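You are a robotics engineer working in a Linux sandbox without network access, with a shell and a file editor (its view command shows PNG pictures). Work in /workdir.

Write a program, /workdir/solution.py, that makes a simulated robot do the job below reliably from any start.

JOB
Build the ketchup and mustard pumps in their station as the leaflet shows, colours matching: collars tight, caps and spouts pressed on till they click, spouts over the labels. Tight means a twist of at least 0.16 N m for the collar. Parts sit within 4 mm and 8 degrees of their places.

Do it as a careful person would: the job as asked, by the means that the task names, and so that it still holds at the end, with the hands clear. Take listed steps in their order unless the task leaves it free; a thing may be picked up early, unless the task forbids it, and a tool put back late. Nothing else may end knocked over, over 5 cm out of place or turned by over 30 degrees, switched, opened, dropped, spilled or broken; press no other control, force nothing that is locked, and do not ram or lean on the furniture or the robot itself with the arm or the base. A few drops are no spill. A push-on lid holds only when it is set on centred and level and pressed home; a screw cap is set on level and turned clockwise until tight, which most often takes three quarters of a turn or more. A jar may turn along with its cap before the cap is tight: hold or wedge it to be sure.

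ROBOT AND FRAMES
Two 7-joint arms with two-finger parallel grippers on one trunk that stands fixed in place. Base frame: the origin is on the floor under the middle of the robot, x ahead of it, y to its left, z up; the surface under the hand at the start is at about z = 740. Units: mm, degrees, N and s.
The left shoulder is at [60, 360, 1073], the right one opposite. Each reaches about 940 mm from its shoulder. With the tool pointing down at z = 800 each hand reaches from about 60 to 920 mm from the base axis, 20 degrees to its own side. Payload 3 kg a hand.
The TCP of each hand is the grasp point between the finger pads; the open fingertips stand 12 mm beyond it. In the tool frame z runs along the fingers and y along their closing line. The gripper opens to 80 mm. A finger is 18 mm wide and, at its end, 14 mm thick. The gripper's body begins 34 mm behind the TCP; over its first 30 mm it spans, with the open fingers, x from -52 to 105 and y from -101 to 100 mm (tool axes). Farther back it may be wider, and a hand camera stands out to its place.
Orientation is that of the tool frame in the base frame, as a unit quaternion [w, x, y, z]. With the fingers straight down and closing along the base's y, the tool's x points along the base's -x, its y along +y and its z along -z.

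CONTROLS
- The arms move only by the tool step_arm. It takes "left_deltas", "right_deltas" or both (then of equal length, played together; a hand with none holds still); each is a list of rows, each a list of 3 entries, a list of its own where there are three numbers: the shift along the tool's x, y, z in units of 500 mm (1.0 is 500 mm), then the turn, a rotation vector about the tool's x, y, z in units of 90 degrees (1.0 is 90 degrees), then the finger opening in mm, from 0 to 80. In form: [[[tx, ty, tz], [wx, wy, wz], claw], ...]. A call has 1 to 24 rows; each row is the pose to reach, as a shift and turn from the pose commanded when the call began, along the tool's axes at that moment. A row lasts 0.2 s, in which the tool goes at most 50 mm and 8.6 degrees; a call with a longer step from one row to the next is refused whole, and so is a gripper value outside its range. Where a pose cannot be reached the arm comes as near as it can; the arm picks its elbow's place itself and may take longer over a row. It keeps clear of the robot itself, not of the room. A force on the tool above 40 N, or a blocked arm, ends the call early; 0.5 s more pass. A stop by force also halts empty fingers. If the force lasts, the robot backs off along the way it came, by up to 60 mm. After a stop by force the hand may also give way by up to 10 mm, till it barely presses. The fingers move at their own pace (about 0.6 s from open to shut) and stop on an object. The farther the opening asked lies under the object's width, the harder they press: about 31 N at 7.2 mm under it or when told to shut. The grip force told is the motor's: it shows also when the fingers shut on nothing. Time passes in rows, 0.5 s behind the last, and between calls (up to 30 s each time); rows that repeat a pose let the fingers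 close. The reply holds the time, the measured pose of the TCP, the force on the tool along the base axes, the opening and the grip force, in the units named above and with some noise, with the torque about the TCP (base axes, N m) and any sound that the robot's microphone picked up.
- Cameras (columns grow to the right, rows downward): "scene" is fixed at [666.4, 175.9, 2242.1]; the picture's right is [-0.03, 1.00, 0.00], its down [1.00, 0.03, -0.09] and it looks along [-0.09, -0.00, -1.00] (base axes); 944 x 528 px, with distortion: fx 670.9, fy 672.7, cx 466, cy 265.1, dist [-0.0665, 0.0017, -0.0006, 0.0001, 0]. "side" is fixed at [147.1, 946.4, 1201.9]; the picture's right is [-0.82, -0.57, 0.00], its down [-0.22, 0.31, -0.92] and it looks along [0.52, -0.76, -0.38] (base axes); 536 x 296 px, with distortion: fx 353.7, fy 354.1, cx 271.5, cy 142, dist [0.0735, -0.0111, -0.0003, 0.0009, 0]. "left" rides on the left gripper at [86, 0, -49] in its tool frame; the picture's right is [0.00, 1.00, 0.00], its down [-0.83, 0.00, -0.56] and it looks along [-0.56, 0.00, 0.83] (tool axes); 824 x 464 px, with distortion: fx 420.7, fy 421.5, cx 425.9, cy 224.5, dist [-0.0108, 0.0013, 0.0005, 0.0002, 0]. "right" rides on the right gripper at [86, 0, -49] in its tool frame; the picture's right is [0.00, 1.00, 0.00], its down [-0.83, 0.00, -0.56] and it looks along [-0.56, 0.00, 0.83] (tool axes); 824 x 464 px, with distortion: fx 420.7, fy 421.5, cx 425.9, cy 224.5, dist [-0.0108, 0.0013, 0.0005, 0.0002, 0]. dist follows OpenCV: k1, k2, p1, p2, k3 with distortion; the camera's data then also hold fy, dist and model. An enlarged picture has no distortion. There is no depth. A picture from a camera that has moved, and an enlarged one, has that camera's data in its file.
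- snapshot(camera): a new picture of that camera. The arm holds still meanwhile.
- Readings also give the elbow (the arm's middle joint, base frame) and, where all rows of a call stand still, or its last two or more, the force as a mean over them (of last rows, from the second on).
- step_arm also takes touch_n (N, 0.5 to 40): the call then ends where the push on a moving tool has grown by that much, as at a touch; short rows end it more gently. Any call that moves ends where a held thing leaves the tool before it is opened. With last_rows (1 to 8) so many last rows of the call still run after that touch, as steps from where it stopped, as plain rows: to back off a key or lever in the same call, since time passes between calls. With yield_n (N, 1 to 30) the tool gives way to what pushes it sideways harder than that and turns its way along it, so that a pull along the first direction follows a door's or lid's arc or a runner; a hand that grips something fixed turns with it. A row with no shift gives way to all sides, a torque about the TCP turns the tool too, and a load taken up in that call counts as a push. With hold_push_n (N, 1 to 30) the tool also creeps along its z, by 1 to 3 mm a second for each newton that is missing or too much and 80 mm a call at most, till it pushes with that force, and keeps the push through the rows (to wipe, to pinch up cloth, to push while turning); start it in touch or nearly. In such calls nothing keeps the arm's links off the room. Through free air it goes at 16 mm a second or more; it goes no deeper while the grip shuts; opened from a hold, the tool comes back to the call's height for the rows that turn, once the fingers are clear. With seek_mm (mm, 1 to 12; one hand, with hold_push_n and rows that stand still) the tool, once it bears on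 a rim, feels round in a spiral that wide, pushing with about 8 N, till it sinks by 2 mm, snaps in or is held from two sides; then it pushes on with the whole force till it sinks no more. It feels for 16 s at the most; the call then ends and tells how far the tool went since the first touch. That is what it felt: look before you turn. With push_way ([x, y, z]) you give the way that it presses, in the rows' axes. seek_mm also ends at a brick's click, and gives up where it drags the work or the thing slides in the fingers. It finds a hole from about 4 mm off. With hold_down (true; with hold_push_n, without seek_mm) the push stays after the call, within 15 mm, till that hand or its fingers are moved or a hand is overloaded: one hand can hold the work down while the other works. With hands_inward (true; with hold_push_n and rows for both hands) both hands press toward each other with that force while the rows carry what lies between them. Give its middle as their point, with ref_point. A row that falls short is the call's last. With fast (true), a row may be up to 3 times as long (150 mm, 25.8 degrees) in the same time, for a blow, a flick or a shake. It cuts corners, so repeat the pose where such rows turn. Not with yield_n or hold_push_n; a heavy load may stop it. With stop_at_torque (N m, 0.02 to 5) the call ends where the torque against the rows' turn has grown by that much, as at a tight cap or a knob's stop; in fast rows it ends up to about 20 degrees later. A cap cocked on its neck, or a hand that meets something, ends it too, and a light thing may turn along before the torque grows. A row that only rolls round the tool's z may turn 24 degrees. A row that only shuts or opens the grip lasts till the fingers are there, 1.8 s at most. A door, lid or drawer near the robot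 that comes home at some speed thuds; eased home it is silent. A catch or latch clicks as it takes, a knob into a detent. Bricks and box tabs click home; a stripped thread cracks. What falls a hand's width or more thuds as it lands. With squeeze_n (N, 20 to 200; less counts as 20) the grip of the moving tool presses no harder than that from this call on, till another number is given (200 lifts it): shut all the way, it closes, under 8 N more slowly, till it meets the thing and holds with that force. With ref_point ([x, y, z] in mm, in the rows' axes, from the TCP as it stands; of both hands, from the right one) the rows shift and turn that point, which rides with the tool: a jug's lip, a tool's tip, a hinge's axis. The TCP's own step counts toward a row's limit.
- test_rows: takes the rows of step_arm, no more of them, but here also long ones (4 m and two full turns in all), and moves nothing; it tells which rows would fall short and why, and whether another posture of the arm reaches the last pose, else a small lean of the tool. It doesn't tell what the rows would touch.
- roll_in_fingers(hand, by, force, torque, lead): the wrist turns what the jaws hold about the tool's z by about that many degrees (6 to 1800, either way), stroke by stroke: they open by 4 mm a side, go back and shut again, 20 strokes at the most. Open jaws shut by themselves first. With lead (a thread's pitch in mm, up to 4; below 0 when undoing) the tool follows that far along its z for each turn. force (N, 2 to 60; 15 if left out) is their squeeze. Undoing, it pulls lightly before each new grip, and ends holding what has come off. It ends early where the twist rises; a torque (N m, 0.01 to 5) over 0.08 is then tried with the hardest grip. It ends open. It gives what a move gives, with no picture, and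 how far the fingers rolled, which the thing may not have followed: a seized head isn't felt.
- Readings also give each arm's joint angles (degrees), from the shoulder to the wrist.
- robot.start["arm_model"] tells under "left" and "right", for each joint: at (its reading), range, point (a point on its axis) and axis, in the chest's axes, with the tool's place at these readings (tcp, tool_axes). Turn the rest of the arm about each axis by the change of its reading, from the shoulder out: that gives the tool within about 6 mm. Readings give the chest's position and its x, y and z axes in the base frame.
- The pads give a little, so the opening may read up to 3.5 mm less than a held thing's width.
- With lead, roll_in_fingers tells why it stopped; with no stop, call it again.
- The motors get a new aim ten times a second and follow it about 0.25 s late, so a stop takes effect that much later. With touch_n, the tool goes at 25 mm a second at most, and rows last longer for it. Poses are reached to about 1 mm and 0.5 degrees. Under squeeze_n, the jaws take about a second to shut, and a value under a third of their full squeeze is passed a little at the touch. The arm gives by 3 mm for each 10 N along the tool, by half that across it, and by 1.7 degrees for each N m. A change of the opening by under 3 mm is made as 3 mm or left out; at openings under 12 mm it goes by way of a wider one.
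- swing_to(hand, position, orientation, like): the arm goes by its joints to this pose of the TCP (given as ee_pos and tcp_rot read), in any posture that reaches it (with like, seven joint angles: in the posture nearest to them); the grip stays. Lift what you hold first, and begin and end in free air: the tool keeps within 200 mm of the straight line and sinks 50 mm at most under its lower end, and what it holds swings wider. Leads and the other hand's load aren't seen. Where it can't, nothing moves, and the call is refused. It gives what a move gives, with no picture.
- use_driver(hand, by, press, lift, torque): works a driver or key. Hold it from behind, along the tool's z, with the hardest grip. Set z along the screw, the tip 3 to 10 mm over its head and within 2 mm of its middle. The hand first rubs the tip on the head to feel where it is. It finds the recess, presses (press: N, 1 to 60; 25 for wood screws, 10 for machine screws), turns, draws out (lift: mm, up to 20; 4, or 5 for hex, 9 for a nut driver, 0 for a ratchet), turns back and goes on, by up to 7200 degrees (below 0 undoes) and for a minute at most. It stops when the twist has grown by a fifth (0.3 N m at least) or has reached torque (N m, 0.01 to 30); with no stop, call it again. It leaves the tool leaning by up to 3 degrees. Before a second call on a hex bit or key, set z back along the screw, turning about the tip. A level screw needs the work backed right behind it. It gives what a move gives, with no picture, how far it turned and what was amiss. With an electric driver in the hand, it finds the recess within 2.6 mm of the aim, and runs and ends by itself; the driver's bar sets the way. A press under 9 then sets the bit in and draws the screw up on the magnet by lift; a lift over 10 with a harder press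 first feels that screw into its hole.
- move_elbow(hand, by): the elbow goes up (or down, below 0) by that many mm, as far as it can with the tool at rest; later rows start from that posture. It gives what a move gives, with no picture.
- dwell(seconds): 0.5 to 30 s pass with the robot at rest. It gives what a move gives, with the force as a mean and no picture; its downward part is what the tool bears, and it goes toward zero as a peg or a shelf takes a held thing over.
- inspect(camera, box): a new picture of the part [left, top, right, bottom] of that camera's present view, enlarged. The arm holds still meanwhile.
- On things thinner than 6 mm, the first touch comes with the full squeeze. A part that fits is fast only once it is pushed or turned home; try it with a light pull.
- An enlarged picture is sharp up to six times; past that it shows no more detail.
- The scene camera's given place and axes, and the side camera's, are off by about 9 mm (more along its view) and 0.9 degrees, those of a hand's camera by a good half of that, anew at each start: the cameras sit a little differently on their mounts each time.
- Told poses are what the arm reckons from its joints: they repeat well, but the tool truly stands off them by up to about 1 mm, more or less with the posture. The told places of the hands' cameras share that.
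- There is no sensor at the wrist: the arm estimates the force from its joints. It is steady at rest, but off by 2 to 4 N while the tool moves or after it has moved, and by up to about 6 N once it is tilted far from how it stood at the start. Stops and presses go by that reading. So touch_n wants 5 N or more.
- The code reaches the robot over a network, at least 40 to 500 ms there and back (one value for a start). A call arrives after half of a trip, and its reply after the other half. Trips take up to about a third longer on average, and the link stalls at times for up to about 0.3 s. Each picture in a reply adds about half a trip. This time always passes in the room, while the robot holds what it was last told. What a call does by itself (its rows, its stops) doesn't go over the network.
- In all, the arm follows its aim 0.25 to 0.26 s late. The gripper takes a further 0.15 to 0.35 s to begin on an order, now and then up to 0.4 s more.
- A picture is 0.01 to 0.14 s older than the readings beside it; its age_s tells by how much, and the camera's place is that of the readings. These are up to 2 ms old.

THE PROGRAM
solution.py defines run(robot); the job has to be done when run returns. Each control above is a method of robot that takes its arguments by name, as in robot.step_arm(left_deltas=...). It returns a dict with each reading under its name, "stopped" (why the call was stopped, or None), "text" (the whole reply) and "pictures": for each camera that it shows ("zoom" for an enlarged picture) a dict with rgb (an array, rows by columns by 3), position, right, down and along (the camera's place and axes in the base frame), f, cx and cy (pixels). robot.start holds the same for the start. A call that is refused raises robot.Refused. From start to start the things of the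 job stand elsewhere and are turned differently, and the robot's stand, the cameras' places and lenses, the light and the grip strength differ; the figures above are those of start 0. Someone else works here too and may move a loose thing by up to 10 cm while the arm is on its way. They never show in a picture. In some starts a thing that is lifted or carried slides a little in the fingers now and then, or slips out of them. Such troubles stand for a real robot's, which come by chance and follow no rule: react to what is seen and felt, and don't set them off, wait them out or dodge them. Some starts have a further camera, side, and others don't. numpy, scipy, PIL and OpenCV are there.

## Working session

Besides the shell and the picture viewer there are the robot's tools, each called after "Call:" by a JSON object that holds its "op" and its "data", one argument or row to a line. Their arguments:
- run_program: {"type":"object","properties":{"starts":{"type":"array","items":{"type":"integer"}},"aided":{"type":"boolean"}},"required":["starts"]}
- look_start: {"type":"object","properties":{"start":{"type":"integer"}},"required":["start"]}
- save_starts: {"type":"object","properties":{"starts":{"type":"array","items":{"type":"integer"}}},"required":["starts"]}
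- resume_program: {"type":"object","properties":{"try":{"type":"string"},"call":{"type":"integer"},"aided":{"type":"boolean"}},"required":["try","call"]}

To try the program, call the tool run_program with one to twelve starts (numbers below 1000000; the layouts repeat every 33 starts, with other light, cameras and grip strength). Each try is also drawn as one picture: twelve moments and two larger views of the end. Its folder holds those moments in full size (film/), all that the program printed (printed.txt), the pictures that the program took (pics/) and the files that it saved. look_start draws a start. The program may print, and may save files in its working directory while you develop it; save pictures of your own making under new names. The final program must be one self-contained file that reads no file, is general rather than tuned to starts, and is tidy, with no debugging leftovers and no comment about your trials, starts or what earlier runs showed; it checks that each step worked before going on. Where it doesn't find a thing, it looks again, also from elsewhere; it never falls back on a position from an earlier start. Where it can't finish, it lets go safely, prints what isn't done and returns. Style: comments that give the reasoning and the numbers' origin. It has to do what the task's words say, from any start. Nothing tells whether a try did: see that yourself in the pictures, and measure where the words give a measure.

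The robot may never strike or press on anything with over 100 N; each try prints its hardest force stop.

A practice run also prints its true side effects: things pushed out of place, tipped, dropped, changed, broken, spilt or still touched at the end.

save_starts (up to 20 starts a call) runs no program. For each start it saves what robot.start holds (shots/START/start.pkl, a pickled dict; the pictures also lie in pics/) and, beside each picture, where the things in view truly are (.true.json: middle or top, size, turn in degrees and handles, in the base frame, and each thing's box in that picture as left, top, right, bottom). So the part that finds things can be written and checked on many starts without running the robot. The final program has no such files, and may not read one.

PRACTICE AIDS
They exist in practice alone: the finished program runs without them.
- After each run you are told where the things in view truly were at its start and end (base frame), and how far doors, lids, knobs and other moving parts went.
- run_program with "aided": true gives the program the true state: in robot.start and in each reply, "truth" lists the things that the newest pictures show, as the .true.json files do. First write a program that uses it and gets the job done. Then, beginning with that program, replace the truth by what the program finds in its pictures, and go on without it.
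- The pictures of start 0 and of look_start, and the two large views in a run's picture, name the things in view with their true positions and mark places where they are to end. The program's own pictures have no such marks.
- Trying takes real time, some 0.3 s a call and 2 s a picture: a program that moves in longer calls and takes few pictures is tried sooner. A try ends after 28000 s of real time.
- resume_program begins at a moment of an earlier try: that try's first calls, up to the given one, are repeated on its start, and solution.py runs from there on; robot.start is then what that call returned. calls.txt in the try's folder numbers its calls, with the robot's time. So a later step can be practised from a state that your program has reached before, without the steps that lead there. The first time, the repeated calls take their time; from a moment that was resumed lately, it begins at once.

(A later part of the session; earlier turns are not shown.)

```bash
cd /workdir && wc -l src/* && ls
```

```text
   116 src/a_geometry.py
   118 src/b_kinematics.py
   122 src/c_solids.py
    70 src/d_shapes.py
   123 src/e_views.py
   152 src/f_fitting.py
   192 src/g_finding.py
    72 src/h_calibration.py
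   220 src/i_arm.py
   188 src/j_cell.py
    42 src/j_steps.py
   262 src/k_planning.py
   199 src/l_handling.py
    78 src/m_screwing.py
    82 src/n_job.py
  2036 total
__pycache__
build.py
calib_t.py
chk_hand.py
dev.py
ed.py
exp.py
exp2.py
kin.py
meas.py
mods.py
mont.py
pics
rect.py
rp.py
runs
sf2.py
shapefit.py
shots
show.py
solution.py
src
start0
sv.py
t1.py
t_cal.py
t_find.py
t_plan.py
t_views.py
t_world.py
tf.sh
tl.py
tmp
```

```bash
cd /workdir && cat t_plan.py && cat build.py && cat dev.py && cat tmp/short.py
```

```text
from sv import *
st=dev.records(folder(0))[0][2]
def world(s):
    cell=Cell(SimpleNamespace(start=st)); room,cell.station,P,cell.low,cell.high=pickle.load(open(f'tmp/world{s}.pkl','rb')); cell.room=Solid(*room)
    for p,T in zip(cell.parts,P): p.pose=None if T is None else rested(p.kind,T@turn(Z,heading(T[2])+90) if p.kind.round else T,8)
    return cell
def fake_down(cell,part,plan):
    T0=part.pose; part.holder,part.place,part.width=plan.arm,inverse(plan.grasp.tool),plan.grasp.width
    d=setting_down(cell,part); part.holder=None
    if d is None: part.place=T0; return ' NOROOM'
    T=d.tool@inverse(plan.grasp.tool)
    if part.kind is BODY and T0[2,2]>.9: T=T@turn(X,56,(0,0,-40))
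    else: T=shift(T[:3,3]-T0[:3,3])@turn(Z,heading(d.tool[:3,1])-heading((T0@plan.grasp.tool)[:3,1]),T0[:3,3])@T0
    part.place=up(T,TABLE-apply(T,part.kind.skin)[:,2].min()); return f'>down{d.tool[:2,3].round()}c{d.cost:.1f}'
if __name__=='__main__':
  for s in map(int,sys.argv[1:]):
    cell=world(s); t=time.time(); hem=hemmed_in(cell); out=[f'hem {[str(p) for p in hem]} t{time.time()-t:.0f}']
    for step in leaflet_steps():
        for part in list(hem):
            if not part.built and (plan:=picking(cell,part)): hem.remove(part); out.append(f'CLEAR {part} before {step.name} {plan.arm.side[0]}{"!"*(plan.least<0)}'+fake_down(cell,part,plan))
        part=step.part=choose_part(cell,step); t=time.time(); txt=part.kind.name[:3]; odd=False
        for _ in range(3):
            P=Planner(cell,step); plan=picking(cell,part,P.onward_costs)
            if plan is None: txt+=f' NONE{part.pose[:3,3].round()}'; odd=True; break
            a,g=plan.arm,plan.grasp; pl=P.placing(a,g); txt+=f' {a.side[0]}{lean_of(part.pose@g.tool):.0f}'+'!'*(plan.least<0)+'t'*(part.kind is SPOUT and g.width==10)
            if not pl and (m:=P.meeting(a,g)): txt+='>H'; pl=P.placing(a.other,m.grasp)
            odd|=plan.least<0 or plan.cost>2.5 and not (part.kind in(SPOUT,SPRING) and 6<plan.cost<7)
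            if pl: txt+=f'>{lean_of(pl.gate):.0f} c{plan.cost:.1f}'; break
            txt+=fake_down(cell,part,plan); odd=True
        else: txt+=' STUCK'
        if time.time()-t>8: txt+=f' t{time.time()-t:.0f}'; odd=True
        out+=[txt]*odd; step.settle(cell)
    print(s,' | '.join(out),flush=True)
"""build.py [dev|final] [main file]: joins src/*.py into solution.py"""
import glob,sys,re
mode=sys.argv[1]
text='\n\n'.join(open(f).read() for f in sorted(glob.glob('/workdir/src/*.py')))
if mode=='dev':
    if len(sys.argv)>2: text+='\n\n'+open(sys.argv[2]).read()
    text+="\n\n_run = run\n\n\ndef run(robot):\n    import sys\n    sys.path.insert(0, '/workdir')\n    import dev\n    dev.run(_run, robot, globals())\n"
else:
    text=re.sub(r'^ *log\(.*\n','',text,flags=re.M); assert 'log(' not in text.replace('np.log(','')
compile(text,'solution.py','exec'); open('/workdir/solution.py','w').write(text); print(len(text.splitlines()),'lines')
"""Development only: records every call with its reply, and replays such a record."""
import pickle,sys,cv2,time,traceback,numpy as np,os
def pack(r):
    r=dict(r)
    if 'pictures' in r: r['pictures']={k:dict(p,rgb=cv2.imencode('.png',p['rgb'],[cv2.IMWRITE_PNG_COMPRESSION,1])[1]) for k,p in r['pictures'].items()}
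    return r
def unpack(r):
    r=dict(r)
    if 'pictures' in r: r['pictures']={k:dict(p,rgb=cv2.imdecode(p['rgb'],1)) for k,p in r['pictures'].items()}
    return r
NOW=[0,0.0]
import fcntl,ctypes
HELD=[]; LIBC=ctypes.CDLL('libc.so.6')
def lock():
    # at most three programs compute at a time, which bounds the memory
    while not HELD:
        for k in range(3):
            f=open(f'/tmp/devlock{k}','w')
            try: fcntl.flock(f,fcntl.LOCK_EX|fcntl.LOCK_NB); HELD.append(f); return
            except OSError: f.close()
        import select; select.select([],[],[],0.05)
def unlock():
    LIBC.malloc_trim(0)
    while HELD: HELD.pop().close()
TRUTH=[]
NAMES={'body':'pump body','ball':'valve ball','cap':'plunger cap'}
CEN={'body':(0,0,-33.5),'ball':(0,0,0),'spring':(0,0,0),'plunger':(0,0,37.5),'collar':(0,0,9),'cap':(0,0,11),'spout':(0,-25.5,25.5)}
def truth(kind,T,frame=None):
    c=T[:3,:3]@CEN[kind.name]+T[:3,3]; C=[t for t in TRUTH if t['name']==NAMES.get(kind.name,kind.name)]
    if not C: return ''
    t=min(C,key=lambda t:np.linalg.norm(t['centre']-c)); e=c-t['centre']; tilt=np.degrees(np.arccos(np.clip(T[2,2],-1,1)))
    if frame is not None: e=e@frame[:3,:3]
    return f"ERR {e} tilt {tilt:.0f}/{t.get('tilt')}"+(f" yaw {np.degrees(np.arctan2(T[1,0],T[0,0])):.0f}/{t.get('yaw')}" if kind.name in('body','spout') else '')
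class Recorder:
    def __init__(s,robot):
        s.robot=robot; s.start=robot.start; s.Refused=robot.Refused; s.f=open('rec.pkl','wb'); pickle.dump(('start',{},pack(s.start)),s.f)
    def __getattr__(s,name):
        def call(**kw):
            try:
                unlock()
                try: r=getattr(s.robot,name)(**kw)
                finally: lock()
            except s.Refused as e:
                pickle.dump((name,kw,str(e)),s.f); s.f.flush(); NOW[0]+=1; print('refused',name,e,file=open('log.txt','a')); raise
            if r.get('truth'): TRUTH[:]=r['truth']
            if name=='step_arm': r.pop('pictures',None)
            pickle.dump((name,kw,pack(r)),s.f); s.f.flush(); NOW[0]+=1; NOW[1]=r.get('time',NOW[1]); return r
        return call
def records(folder):
    out=[]
    with open(folder+'/rec.pkl','rb') as f:
        while True:
            try: out.append(pickle.load(f))
            except (EOFError,pickle.UnpicklingError): return out
class End(BaseException): pass
class Replay:
    class Refused(Exception): pass
    def __init__(s,folder,upto=10**9): s.rec=records(folder); s.start=unpack(s.rec[0][2]); s.k=0; s.upto=upto; NOW[:]=0,0.0
    def __getattr__(s,name):
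        def call(**kw):
            s.k+=1
            if s.k>=min(len(s.rec),s.upto): raise End('end of record')
            n,k,r=s.rec[s.k]; NOW[0]=s.k
            if n!=name: raise End(f'diverged at {s.k}: {name} instead of {n}')
            if isinstance(r,str): raise s.Refused(r)
            NOW[1]=r.get('time',NOW[1]); return unpack(r)
        return call
def run(main,robot,g):
    f=open('log.txt','a',buffering=1); real=print; t0=time.time(); cv2.setNumThreads(1)
    def log(*a,**k): real(f'[{NOW[0]} {NOW[1]:.0f}s]',*a,file=f)
    def both(*a,**k): log('PRINT',*a); real(*a)
    np.set_printoptions(precision=1,suppress=True,linewidth=170); g['log']=log; g['truth']=truth; g['print']=both
    try: main(Recorder(robot))
    except BaseException: log(traceback.format_exc()); raise
    finally:
        unlock(); import resource; log('real %.0f s, cpu %.0f s, rss %d MB'%(time.time()-t0,time.process_time(),resource.getrusage(0).ru_maxrss/1024))
def run(robot):
    cell, steps = Cell(robot), leaflet_steps()
    cell.survey(cell.tour())
    for step in steps[:2]:
        carry_out(cell, step)
    for step in steps[6:12]:
        cell.room += step.kind.solid.at(step.frame(cell, step.seat))
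    for step in steps[12:]:
        carry_out(cell, step)
        if step.kind is SPOUT and step.part.built:
            cell.views_round(step.part.pose[:3, 3]); log("seen", truth(SPOUT, step.part.pose))
    for arm in cell.arms:
        with suppress(Setback):
            arm.park()
TRIES = 4
```

```bash
cd /workdir && sed -i 's/out+=\[txt\]\*odd/out+=[txt]*bool(odd)/' t_plan.py && (python t_plan.py 0 2 4 9 7 12 1 3 5 6 > tmp/o1 2>&1 & python t_plan.py 8 14 23 10 11 13 16 17 22 > tmp/o2 2>&1 &) ; cat src/a_geometry.py src/b_kinematics.py src/c_solids.py src/d_shapes.py
```

```text
import heapq
import re
from contextlib import suppress
from functools import cached_property, lru_cache
from itertools import cycle, product
from types import SimpleNamespace

import cv2
import numpy as np
from scipy.ndimage import gaussian_filter, map_coordinates
from scipy.optimize import differential_evolution, least_squares, minimize
from scipy.spatial.transform import Rotation

# ----------------------------------------------------------------------------------------------
# Geometry. A pose is a 4 x 4 matrix in mm; angles are degrees unless a name says otherwise.
# ----------------------------------------------------------------------------------------------

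X, Y, Z = np.eye(3)


def unit(v):
    v = np.asarray(v, float)
    return v / np.maximum(np.linalg.norm(v, axis=-1, keepdims=True), 1e-12)


def pose(rotation=np.eye(3), position=(0, 0, 0)):
    T = np.zeros(np.broadcast_shapes(np.shape(rotation)[:-2], np.shape(position)[:-1]) + (4, 4))
    T[..., :3, :3], T[..., :3, 3], T[..., 3, 3] = rotation, position, 1
    return T


def shift(*offset):
    return pose(position=offset if len(offset) == 3 else offset[0])


def spin(axis, radians):
    """Rotation matrices about one unit axis (Rodrigues' formula)."""
    K = np.array([[0, -axis[2], axis[1]], [axis[2], 0, -axis[0]], [-axis[1], axis[0], 0]])
    radians = np.asarray(radians, float)[..., None, None]
    return np.eye(3) + np.sin(radians) * K + (1 - np.cos(radians)) * (K @ K)


def turn(axis, degrees, about=(0, 0, 0)):
    R = spin(unit(axis), np.radians(degrees))
    return pose(R, about - R @ about)


def back(T, mm):
    return T @ shift(0, 0, -mm)


def up(T, mm):
    return shift(0, 0, mm) @ T


def raised(T, z):
    return up(T, max(0, z - T[2, 3]))


def inverse(T):
    R = np.swapaxes(T[..., :3, :3], -1, -2)
    return pose(R, -(R @ T[..., :3, 3:])[..., 0])


def apply(T, points):
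    return np.asarray(points, float) @ T[:3, :3].T + T[:3, 3]


def rotation_vector(T):
    return cv2.Rodrigues(np.ascontiguousarray(T[:3, :3]))[0][:, 0]


def twist(vector, position=(0, 0, 0)):
    """The pose with this rotation vector (radians) and position."""
    return pose(cv2.Rodrigues(np.array(vector, float))[0], position)


def angle_between(a, b):
    return np.degrees(np.arccos(np.clip(np.sum(unit(a) * unit(b), -1), -1, 1)))


def apart(A, B):
    """Distance and angle between two poses."""
    return np.linalg.norm(A[:3, 3] - B[:3, 3]), np.degrees(np.linalg.norm(rotation_vector(inverse(A) @ B)))


def between(A, B, step_mm, step_degrees):
    """Evenly spaced poses on the straight way from A (left out) to B."""
    distance, angle = apart(A, B)
    count = int(max(1, np.ceil(distance / step_mm), np.ceil(angle / step_degrees)))
    D = inverse(A) @ B
    return [A @ twist(rotation_vector(D) * k / count, D[:3, 3] * k / count) for k in range(1, count + 1)]


def aligned(T, direction):
    """T turned about its origin, by the shortest way, until its z axis has that direction."""
    axis = np.cross(T[:3, 2], direction)
    axis = axis if np.linalg.norm(axis) > 1e-9 else T[:3, 0]
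    return turn(axis, angle_between(T[:3, 2], direction), T[:3, 3]) @ T


def heading(vector):
    return np.degrees(np.arctan2(vector[1], vector[0]))


def wrap(degrees):
    return (degrees + 180) % 360 - 180


# Fingers down, closing along the base's y, the camera on the robot's side.
DOWN = pose(np.diag([-1.0, 1.0, -1.0]))


def leaning(position, azimuth, lean):
    """Tool pose whose wrist leans towards that azimuth; a positive lean raises the camera's side."""
    return shift(position) @ turn(Z, azimuth) @ turn(Y, lean) @ DOWN
# ----------------------------------------------------------------------------------------------
# Arm kinematics, from the model that the robot gives. Joint angles are radians here.
# ----------------------------------------------------------------------------------------------


def swept_angle(axis, a, b):
    """The turn about the axis that brings a towards b."""
    return np.arctan2(np.cross(a, b) @ axis, np.sum(a * b, -1) - (a @ axis) * (b @ axis))


def turns_for(axis, vector, onto, value):
    """Both turns of the vector about the axis after which its part along `onto` has that value."""
    fixed = (vector @ axis) * (axis @ onto)
    a, b = vector @ onto - fixed, np.cross(axis, vector) @ onto
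    with np.errstate(invalid="ignore", divide="ignore"):
        spread = np.arccos((value - fixed) / np.hypot(a, b))
    return np.arctan2(b, a) + np.stack([spread, -spread])


def rotated(R, v):
    return (R @ v[..., None])[..., 0]


class Chain:
    def __init__(self, start, side):
        model = start["arm_model"][side]
        chest = pose(np.array(start["chest axes"]).T, start["chest position"])
        self.zero = np.radians(model["at"])
        self.low, self.high = np.radians(model["range"]).T
        self.points = apply(chest, model["point"])
        self.axes = unit(np.array(model["axis"]) @ chest[:3, :3].T)
        self.tool = chest @ pose(Rotation.from_matrix(np.array(model["tool_axes"]).T).as_matrix(), model["tcp"])
        self.wrist = apply(inverse(self.tool), self.points[4])
        self.length = np.linalg.norm(np.diff(self.points[[0, 3, 4]], axis=0), axis=1).sum()

    def forward(self, q):
        """Tool pose, and each joint's point and axis, for one posture or an array of them."""
        T, points, axes = pose(position=np.zeros(q.shape[:-1] + (3,))), [], []
        for i, (point, axis) in enumerate(zip(self.points, self.axes)):
            points.append(T[..., :3, :3] @ point + T[..., :3, 3])
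            axes.append(T[..., :3, :3] @ axis)
            R = spin(axis, q[..., i] - self.zero[i])
            T = T @ pose(R, point - R @ point)
        return T @ self.tool, np.stack(points, -2), np.stack(axes, -2)

    def drift(self, q, offsets):
        """The motion from the told to the true tool pose, if the joints' zeros are off by these milliradians."""
        return self.forward(q + offsets / 1000)[0] @ inverse(self.forward(q)[0])

    def spine(self, q):
        """Points inside the links, from the elbow by the wrist to the last joint's housing."""
        T, points, _ = self.forward(q)
        return np.vstack([np.linspace(points[3], points[4], 4), apply(T, self.wrist[2] * Z)])

    def overreach(self, T):
        """By how much the arm is too short for a pose, or for each of an array of them."""
        shoulder = inverse(T)[..., :3, :] @ np.r_[self.points[0], 1]
        beside = np.linalg.norm(shoulder[..., :2], axis=-1) - np.linalg.norm(self.wrist[:2])
        return np.hypot(beside, shoulder[..., 2] - self.wrist[2]) - (self.length - 3)

    def room(self, q):
        """Degrees left to the nearest joint limit."""
        return np.degrees(np.minimum(q - self.low, self.high - q).min(-1))

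    def postures(self, T):
        """Postures that reach T, the most comfortable first.

        With the last joint chosen the rest is closed form: the shoulder-to-wrist distance gives the
        elbow, the shoulder's place as seen from the hand gives the wrist, and what is left of the
        rotation gives the three shoulder joints.
        """
        axes, shoulder, elbow, wrist, flange = self.axes, *self.points[[0, 3, 4, 6]]
        motion = T @ inverse(self.tool)
        t7 = np.arange(self.low[6], self.high[6], np.radians(3)) - self.zero[6]
        seen = spin(axes[6], t7) @ (apply(inverse(motion), shoulder) - flange) + flange - wrist
        fore, upper = wrist - elbow, shoulder - elbow
        t4 = turns_for(axes[3], fore, upper, (fore @ fore + upper @ upper - np.sum(seen ** 2, -1)) / 2)
        t4 = np.fmax(*np.radians(wrap(np.degrees(t4 + self.zero[3])))) - self.zero[3]
        unbent = spin(axes[3], -t4) @ upper - fore
        t6 = turns_for(axes[5], seen, axes[4], unbent @ axes[4])
        t5 = swept_angle(axes[4], rotated(spin(axes[5], t6), seen), unbent)
        outer = spin(axes[3], t4) @ spin(axes[4], t5) @ spin(axes[5], t6) @ spin(axes[6], t7)
        inner = motion[:3, :3] @ np.swapaxes(outer, -1, -2)
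        t2 = turns_for(axes[1], axes[2], axes[0], inner @ axes[2] @ axes[0])
        t1 = swept_angle(axes[0], spin(axes[1], t2) @ axes[2], inner @ axes[2])
        t3 = swept_angle(axes[2], axes[1], rotated(spin(axes[1], -t2) @ spin(axes[0], -t1), inner @ axes[1]))
        q = np.stack(np.broadcast_arrays(t1, t2, t3, t4, t5, t6, t7), -1).reshape(-1, 7) + self.zero
        q = q[np.isfinite(q).all(1)]
        q = (q - self.low) % (2 * np.pi) + self.low
        # Keep to the family of postures with the upper arm ahead of the trunk and the wrist unflipped:
        # between these the joints have short ways.
        q = q[(self.room(q) > 4) & (np.abs(q[:, [0, 2, 4]]) < np.radians([115, 115, 135])).all(1)]
        return q[np.argsort(self.strain(q))]

    def strain(self, q):
        """Grows with a swung-out elbow, a twisted forearm, a stretched arm and joints near their ends."""
        degrees = np.degrees(q)
        near_end = np.maximum(0, 1 - np.degrees(np.minimum(q - self.low, self.high - q)) / 25)
        stretched = np.maximum(0, 1 - (degrees[..., 3] - 27) / 30)
        return np.sum((degrees[..., [0, 2, 4]] / [110, 110, 130]) ** 2, -1) + 3 * np.sum(near_end ** 2, -1) + 2 * stretched ** 2

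    def follow(self, q, poses):
        """The postures on a way of closely spaced poses, as far as the joints can go with room to spare."""
        postures = []
        for T in poses:
            for _ in range(12):
                F, points, axes = self.forward(q)
                # 300 mm weigh as much as one radian.
                error = np.r_[(T[:3, 3] - F[:3, 3]) / 300, rotation_vector(T @ inverse(F))]
                if np.linalg.norm(error) < 1e-3:
                    break
                J = np.vstack([np.cross(axes, F[:3, 3] - points).T / 300, axes.T])
                q = q + J.T @ np.linalg.solve(J @ J.T + 1e-3 * np.eye(6), error)
            # At 27 degrees the elbow is stretched out.
            if np.linalg.norm(error) > 2e-3 or self.room(q) < 4 or q[3] < np.radians(32):
                break
            postures.append(q)
        return postures
# ----------------------------------------------------------------------------------------------
# Solids. Every shape is a few convex pieces; a piece is a stack of rings of corner points.
# ----------------------------------------------------------------------------------------------


def circle(centre, axis, radius, count=32):
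    axis = unit(axis)
    u = unit(np.cross(Y if abs(axis[0]) > 0.9 else X, axis))
    return centre + radius * spin(axis, np.arange(count) * 2 * np.pi / count) @ u


def lathe(*profile, at=(0, 0)):
    """A round piece along z, from pairs of height and radius."""
    return np.array([circle(np.array([*at, z]), Z, radius) for z, radius in profile])


def slab(*profile):
    """A four-sided piece along z, from triples of height, x range and y range."""
    return np.array([[[x[0], y[0], z], [x[1], y[0], z], [x[1], y[1], z], [x[0], y[1], z]] for z, x, y in profile], float)


def box(x, y, z):
    return slab((z[0], x, y), (z[1], x, y))


def pipe(path, radius):
    """The pieces of a tube along a line of points."""
    path = np.array(path, float)
    ways = unit(np.diff(path, axis=0))
    rings = [circle(p, way, radius, 16) for p, way in zip(path, [ways[0], *(ways[:-1] + ways[1:]), ways[-1]])]
    return [np.array(pair) for pair in zip(rings, rings[1:])]


def bounding_planes(piece):
    """Sixteen planes round the piece and one at each end, as rows of normal and offset."""
    axis = unit(np.cross(piece[0, 1] - piece[0, 0], piece[0, 2] - piece[0, 1]))
    axis = axis * np.sign(axis @ (piece[-1].mean(0) - piece[0].mean(0)))
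    outward = spin(axis, np.arange(16) * np.pi / 8) @ unit(piece[0, 1] - piece[0, 0])
    first, last = (piece[0] @ outward.T).max(0), (piece[-1] @ outward.T).max(0)
    length = axis @ (piece[-1].mean(0) - piece[0].mean(0))
    taper = (last - first) / length * (len(piece) == 2)
    normals = np.vstack([unit(outward - taper[:, None] * axis), axis, -axis])
    return np.c_[normals, -(piece.reshape(-1, 3) @ normals.T).max(0)]


def evenly(line, spacing):
    """Points along a line of points, no farther apart than the spacing."""
    way = np.r_[0, np.cumsum(np.linalg.norm(np.diff(line, axis=0), axis=1))]
    steps = np.linspace(0, way[-1], int(np.ceil(way[-1] / spacing)) + 1)
    return np.stack([np.interp(steps, way, column) for column in line.T], 1)


class Solid:
    def __init__(self, *pieces, planes=None, shades=""):
        self.pieces, self.shades = pieces, np.broadcast_to(shades, len(pieces))
        self.planes = np.array([bounding_planes(p) for p in pieces]).reshape(-1, 18, 4) if planes is None else planes
        self.low = np.array([p.min((0, 1)) for p in pieces]).reshape(-1, 3)
        self.high = np.array([p.max((0, 1)) for p in pieces]).reshape(-1, 3)

    def at(self, T, shade=None):
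        return Solid(*(apply(T, p) for p in self.pieces), planes=self.planes @ inverse(T), shades=shade or self.shades)

    def __add__(self, other):
        return Solid(*self.pieces, *other.pieces, planes=np.r_[self.planes, other.planes], shades=np.r_[self.shades, other.shades])

    def only(self, chosen):
        return Solid(*(self.pieces[k] for k in np.flatnonzero(chosen)), planes=self.planes[chosen])

    def skin(self, spacing):
        """Points all over the surface."""
        points = []
        for piece in self.pieces:
            ends = piece[[0, -1]].mean(1, keepdims=True) + 0 * piece[:1]
            rings = np.concatenate([ends[:1], piece, ends[1:]])
            for a, b in zip(rings, rings[1:]):
                for t in np.linspace(0, 1, int(np.linalg.norm(b - a, axis=1).max() / spacing) + 2):
                    ring = a + t * (b - a)
                    edges = zip(ring, np.roll(ring, 1, 0)) if len(ring) == 4 else [[*ring, ring[0]]]
                    points += [evenly(np.array(edge), spacing) for edge in edges]
        points = np.vstack(points)
        # Where points crowd, the outermost one of each small cell is enough.
        points = points[np.argsort(-np.linalg.norm(points - points.mean(0), axis=1))]
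        return points[np.unique(np.round(points / (0.7 * spacing)), axis=0, return_index=True)[1]]

    def near(self, low, high):
        return self.planes[(self.low < high).all(1) & (self.high > low).all(1)]

    def distances(self, points, reach=12):
        """How far each point lies outside the solid (below 0: inside), up to `reach`."""
        planes = self.near(points.min(0) - reach, points.max(0) + reach)
        if not len(planes):
            return np.full(len(points), float(reach))
        return np.minimum((planes[..., :3] @ points.T + planes[..., 3:]).max(1).min(0), reach)

    def hides(self, eye, points, slack=0.0):
        """Whether the line of sight to each point passes through a piece that is grown by `slack`."""
        planes = self.near(np.minimum(points.min(0), eye) - slack, np.maximum(points.max(0), eye) + slack)
        start = (planes[..., :3] @ eye + planes[..., 3] - slack)[..., None]
        rate = planes[..., :3] @ (points - eye).T + 1e-9
        crossing = -start / rate
        enters, leaves = np.where(rate < 0, crossing, 0).max(1), np.where(rate > 0, crossing, 1).min(1)
        return (np.maximum(enters, 0) < np.minimum(leaves, 1)).any(0)


@lru_cache(64)
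def fingers(opening):
    """The task gives the fingertips; behind the pads the pictures show the fingers flaring outward."""
    inner = opening / 2
    tip = box((-9, 9), (inner, inner + 14), (-7, 12))
    root = slab((-35, (-11, 11), (inner, inner + 27)), (-22, (-11, 11), (inner, inner + 27)))
    flare = slab((-22, (-11, 11), (inner, inner + 26)), (-7, (-9.5, 9.5), (inner, inner + 15)))
    return Solid(*(piece * [1, side, 1] for piece in (tip, root, flare) for side in (1, -1)))


# The hand behind the fingers, as the other hand's camera shows it: palm, plug box, camera, its stalk,
# flange, and the knob and cable beside the flange.
HAND = Solid(slab((-100, (-31, 31), (-102, 102)), (-34, (-19, 19), (-102, 102))),
             box((-53, -20), (-18, 18), (-78, -38)),
             apply(shift(93, 0, -60) @ turn(Y, -34), box((-14, 14), (-14, 14), (-14, 14))),
             *pipe([(25, 0, -92), (90, 0, -62)], 6),
             lathe((-160, 46), (-100, 46)),
             box((-22, 22), (-92, 92), (-138, -100)))
# ----------------------------------------------------------------------------------------------
# The things of the job, as measured in enlarged pictures. A part's z is up when it is built in.
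# ----------------------------------------------------------------------------------------------

TABLE = 740
COLOURS = ("red", "yellow")

# The station's origin is the middle of its top; the labels are on its -y side.
STATION_TOP = TABLE + 95
WELLS = {"red": -66, "yellow": 66}
STATION = Solid(box((-132, 132), (-62, -50), (-95, 0)), box((-132, 132), (50, 62), (-95, 0)),
                *(box(x, (-50, 50), (-95, 0)) for x in ((-132, -116), (-16, 16), (116, 132))))
STATION += Solid(*(box((x - 52, x + 52), (-62, -61), (-75, -12)) for x in WELLS.values()), shades=COLOURS)

# The left rack, from the middle of its plate's top; the right one is its mirror image.
RACK_TOP = TABLE + 8
RACK_PLATE = box((-140, 140), (-120, 120), (-8, 0))
RACK_FITTINGS = [box((19, 131), (y - 2.5, y + 2.5), (0, 89)) for y in (-3.5, 101.5)] + [
    lathe((0, radius), (height, radius), at=at) for at, radius, height in
    (((-105, -80), 8.5, 4), ((-45, -80), 8.5, 4), ((25, -75.5), 6.5, 16), ((95, -75.5), 17, 10), ((-45, 69.5), 11, 12))]

# A pump body's origin is the middle of its plate's top. Both necks end 18 mm above it.
AXIS, BARREL, OUTLET, NECK = np.eye(4), shift(0, 17, 0), shift(0, -33, 0), 18


class Kind:
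    """A kind of part.

    shown: the solid that shows its shade; steel: the bare steel on a coloured part.
    grips: the round places to grip it by, each as a frame on its axis, width, lowest and highest z.
    spins: the turns about z that change its outline; alike: poses with nearly the same outline, and
    marks: points on necks and holes that tell these apart.
    """

    def __init__(self, name, shown, grips, steel=Solid(), spins=(0,), alike=(), marks=np.zeros((1, 3))):
        self.name, self.shown, self.steel, self.solid, self.grips = name, shown, steel, shown + steel, grips
        self.spins, self.alike, self.marks = spins, alike, marks
        self.middle, self.skin, self.round = (shown.low[0] + shown.high[0]) / 2, self.solid.skin(8), len(spins) == 1


def rod(radius, low, high, at=(0, 0)):
    return lathe((low, radius), (high, radius), at=at)


def mouth(radius, z, at=(0, 0)):
    return circle(np.array([*at, z]), Z, radius, 6)


BODY = Kind("body",
            Solid(box((-56, 56), (-56, 56), (-4, 0)), slab((-11, (-47, 47), (-47, 47)), (-4, (-49.5, 49.5), (-49.5, 49.5)))),
            [(BARREL, 31, 0, 18), (BARREL, 30, -85, -11)],
            Solid(rod(15.5, 0, NECK, (0, 17)), rod(11.5, 0, NECK, (0, -33)), rod(15, -85, -11, (0, 17)),
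                  *pipe([(0, -33, -11), (0, -33, -62), (0, 3, -77)], 4.5)),
            spins=(0, 22, 45, 67),
            alike=[turn(Z, spin) @ turn(X, flip, (0, 0, -2)) for spin in (0, 90, 180, 270) for flip in (0, 180)][1:],
            marks=np.vstack([mouth(12, NECK, (0, 17)), mouth(9.5, NECK, (0, -33)), mouth(8, -50, (0, 17)), mouth(8, -80, (0, 17))]))
BALL = Kind("ball", Solid(lathe(*((7 * np.sin(a), 7 * np.cos(a)) for a in np.radians(np.arange(-80, 81, 20))))), [(AXIS, 14, -2.5, 2.5)])
SPRING = Kind("spring", Solid(rod(10.75, -35, 35)), [(AXIS, 21.5, -33, 33)])
PLUNGER = Kind("plunger", Solid(rod(5, 13.5, 75), rod(11.75, 0, 13.5)), [(AXIS, 10, 14, 74), (AXIS, 23.5, 1, 13)])
COLLAR = Kind("collar", Solid(rod(21, 0, 18)), [(AXIS, 42, 0, 18)], alike=[turn(X, 180, (0, 0, 9))], marks=mouth(2, 18.3))
CAP = Kind("cap", Solid(lathe((0, 18), (18.5, 18), (20.3, 13), (21.5, 7), (22, 1))), [(AXIS, 36, 0, 18)],
           alike=[turn(X, 180, (0, 0, 10))], marks=mouth(2, -0.3))
SPOUT = Kind("spout",
             Solid(lathe((0, 15), (19.5, 15), (25.5, 8.5)),
                   *pipe([(0, 0, 25), (0, 0, 38), (0, -2.5, 43), (0, -8, 45.3), (0, -53, 43.3), (0, -58.5, 40), (0, -62.4, 31)], 5)),
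             [(AXIS, 30, 0, 19.5), (shift(0, -8, 45.3) @ turn(X, 92.5), 10, 0, 45)], spins=range(0, 360, 30))

# The leaflet's stand, from the middle of its foot: a tent whose front leans back by 27 degrees. Its fine
# print looks like a spring's coils.
LEAFLET = Solid(slab((0, (-98, 98), (-212, 212)), (285, (45, 60), (-212, 212))), shades="steel")
```

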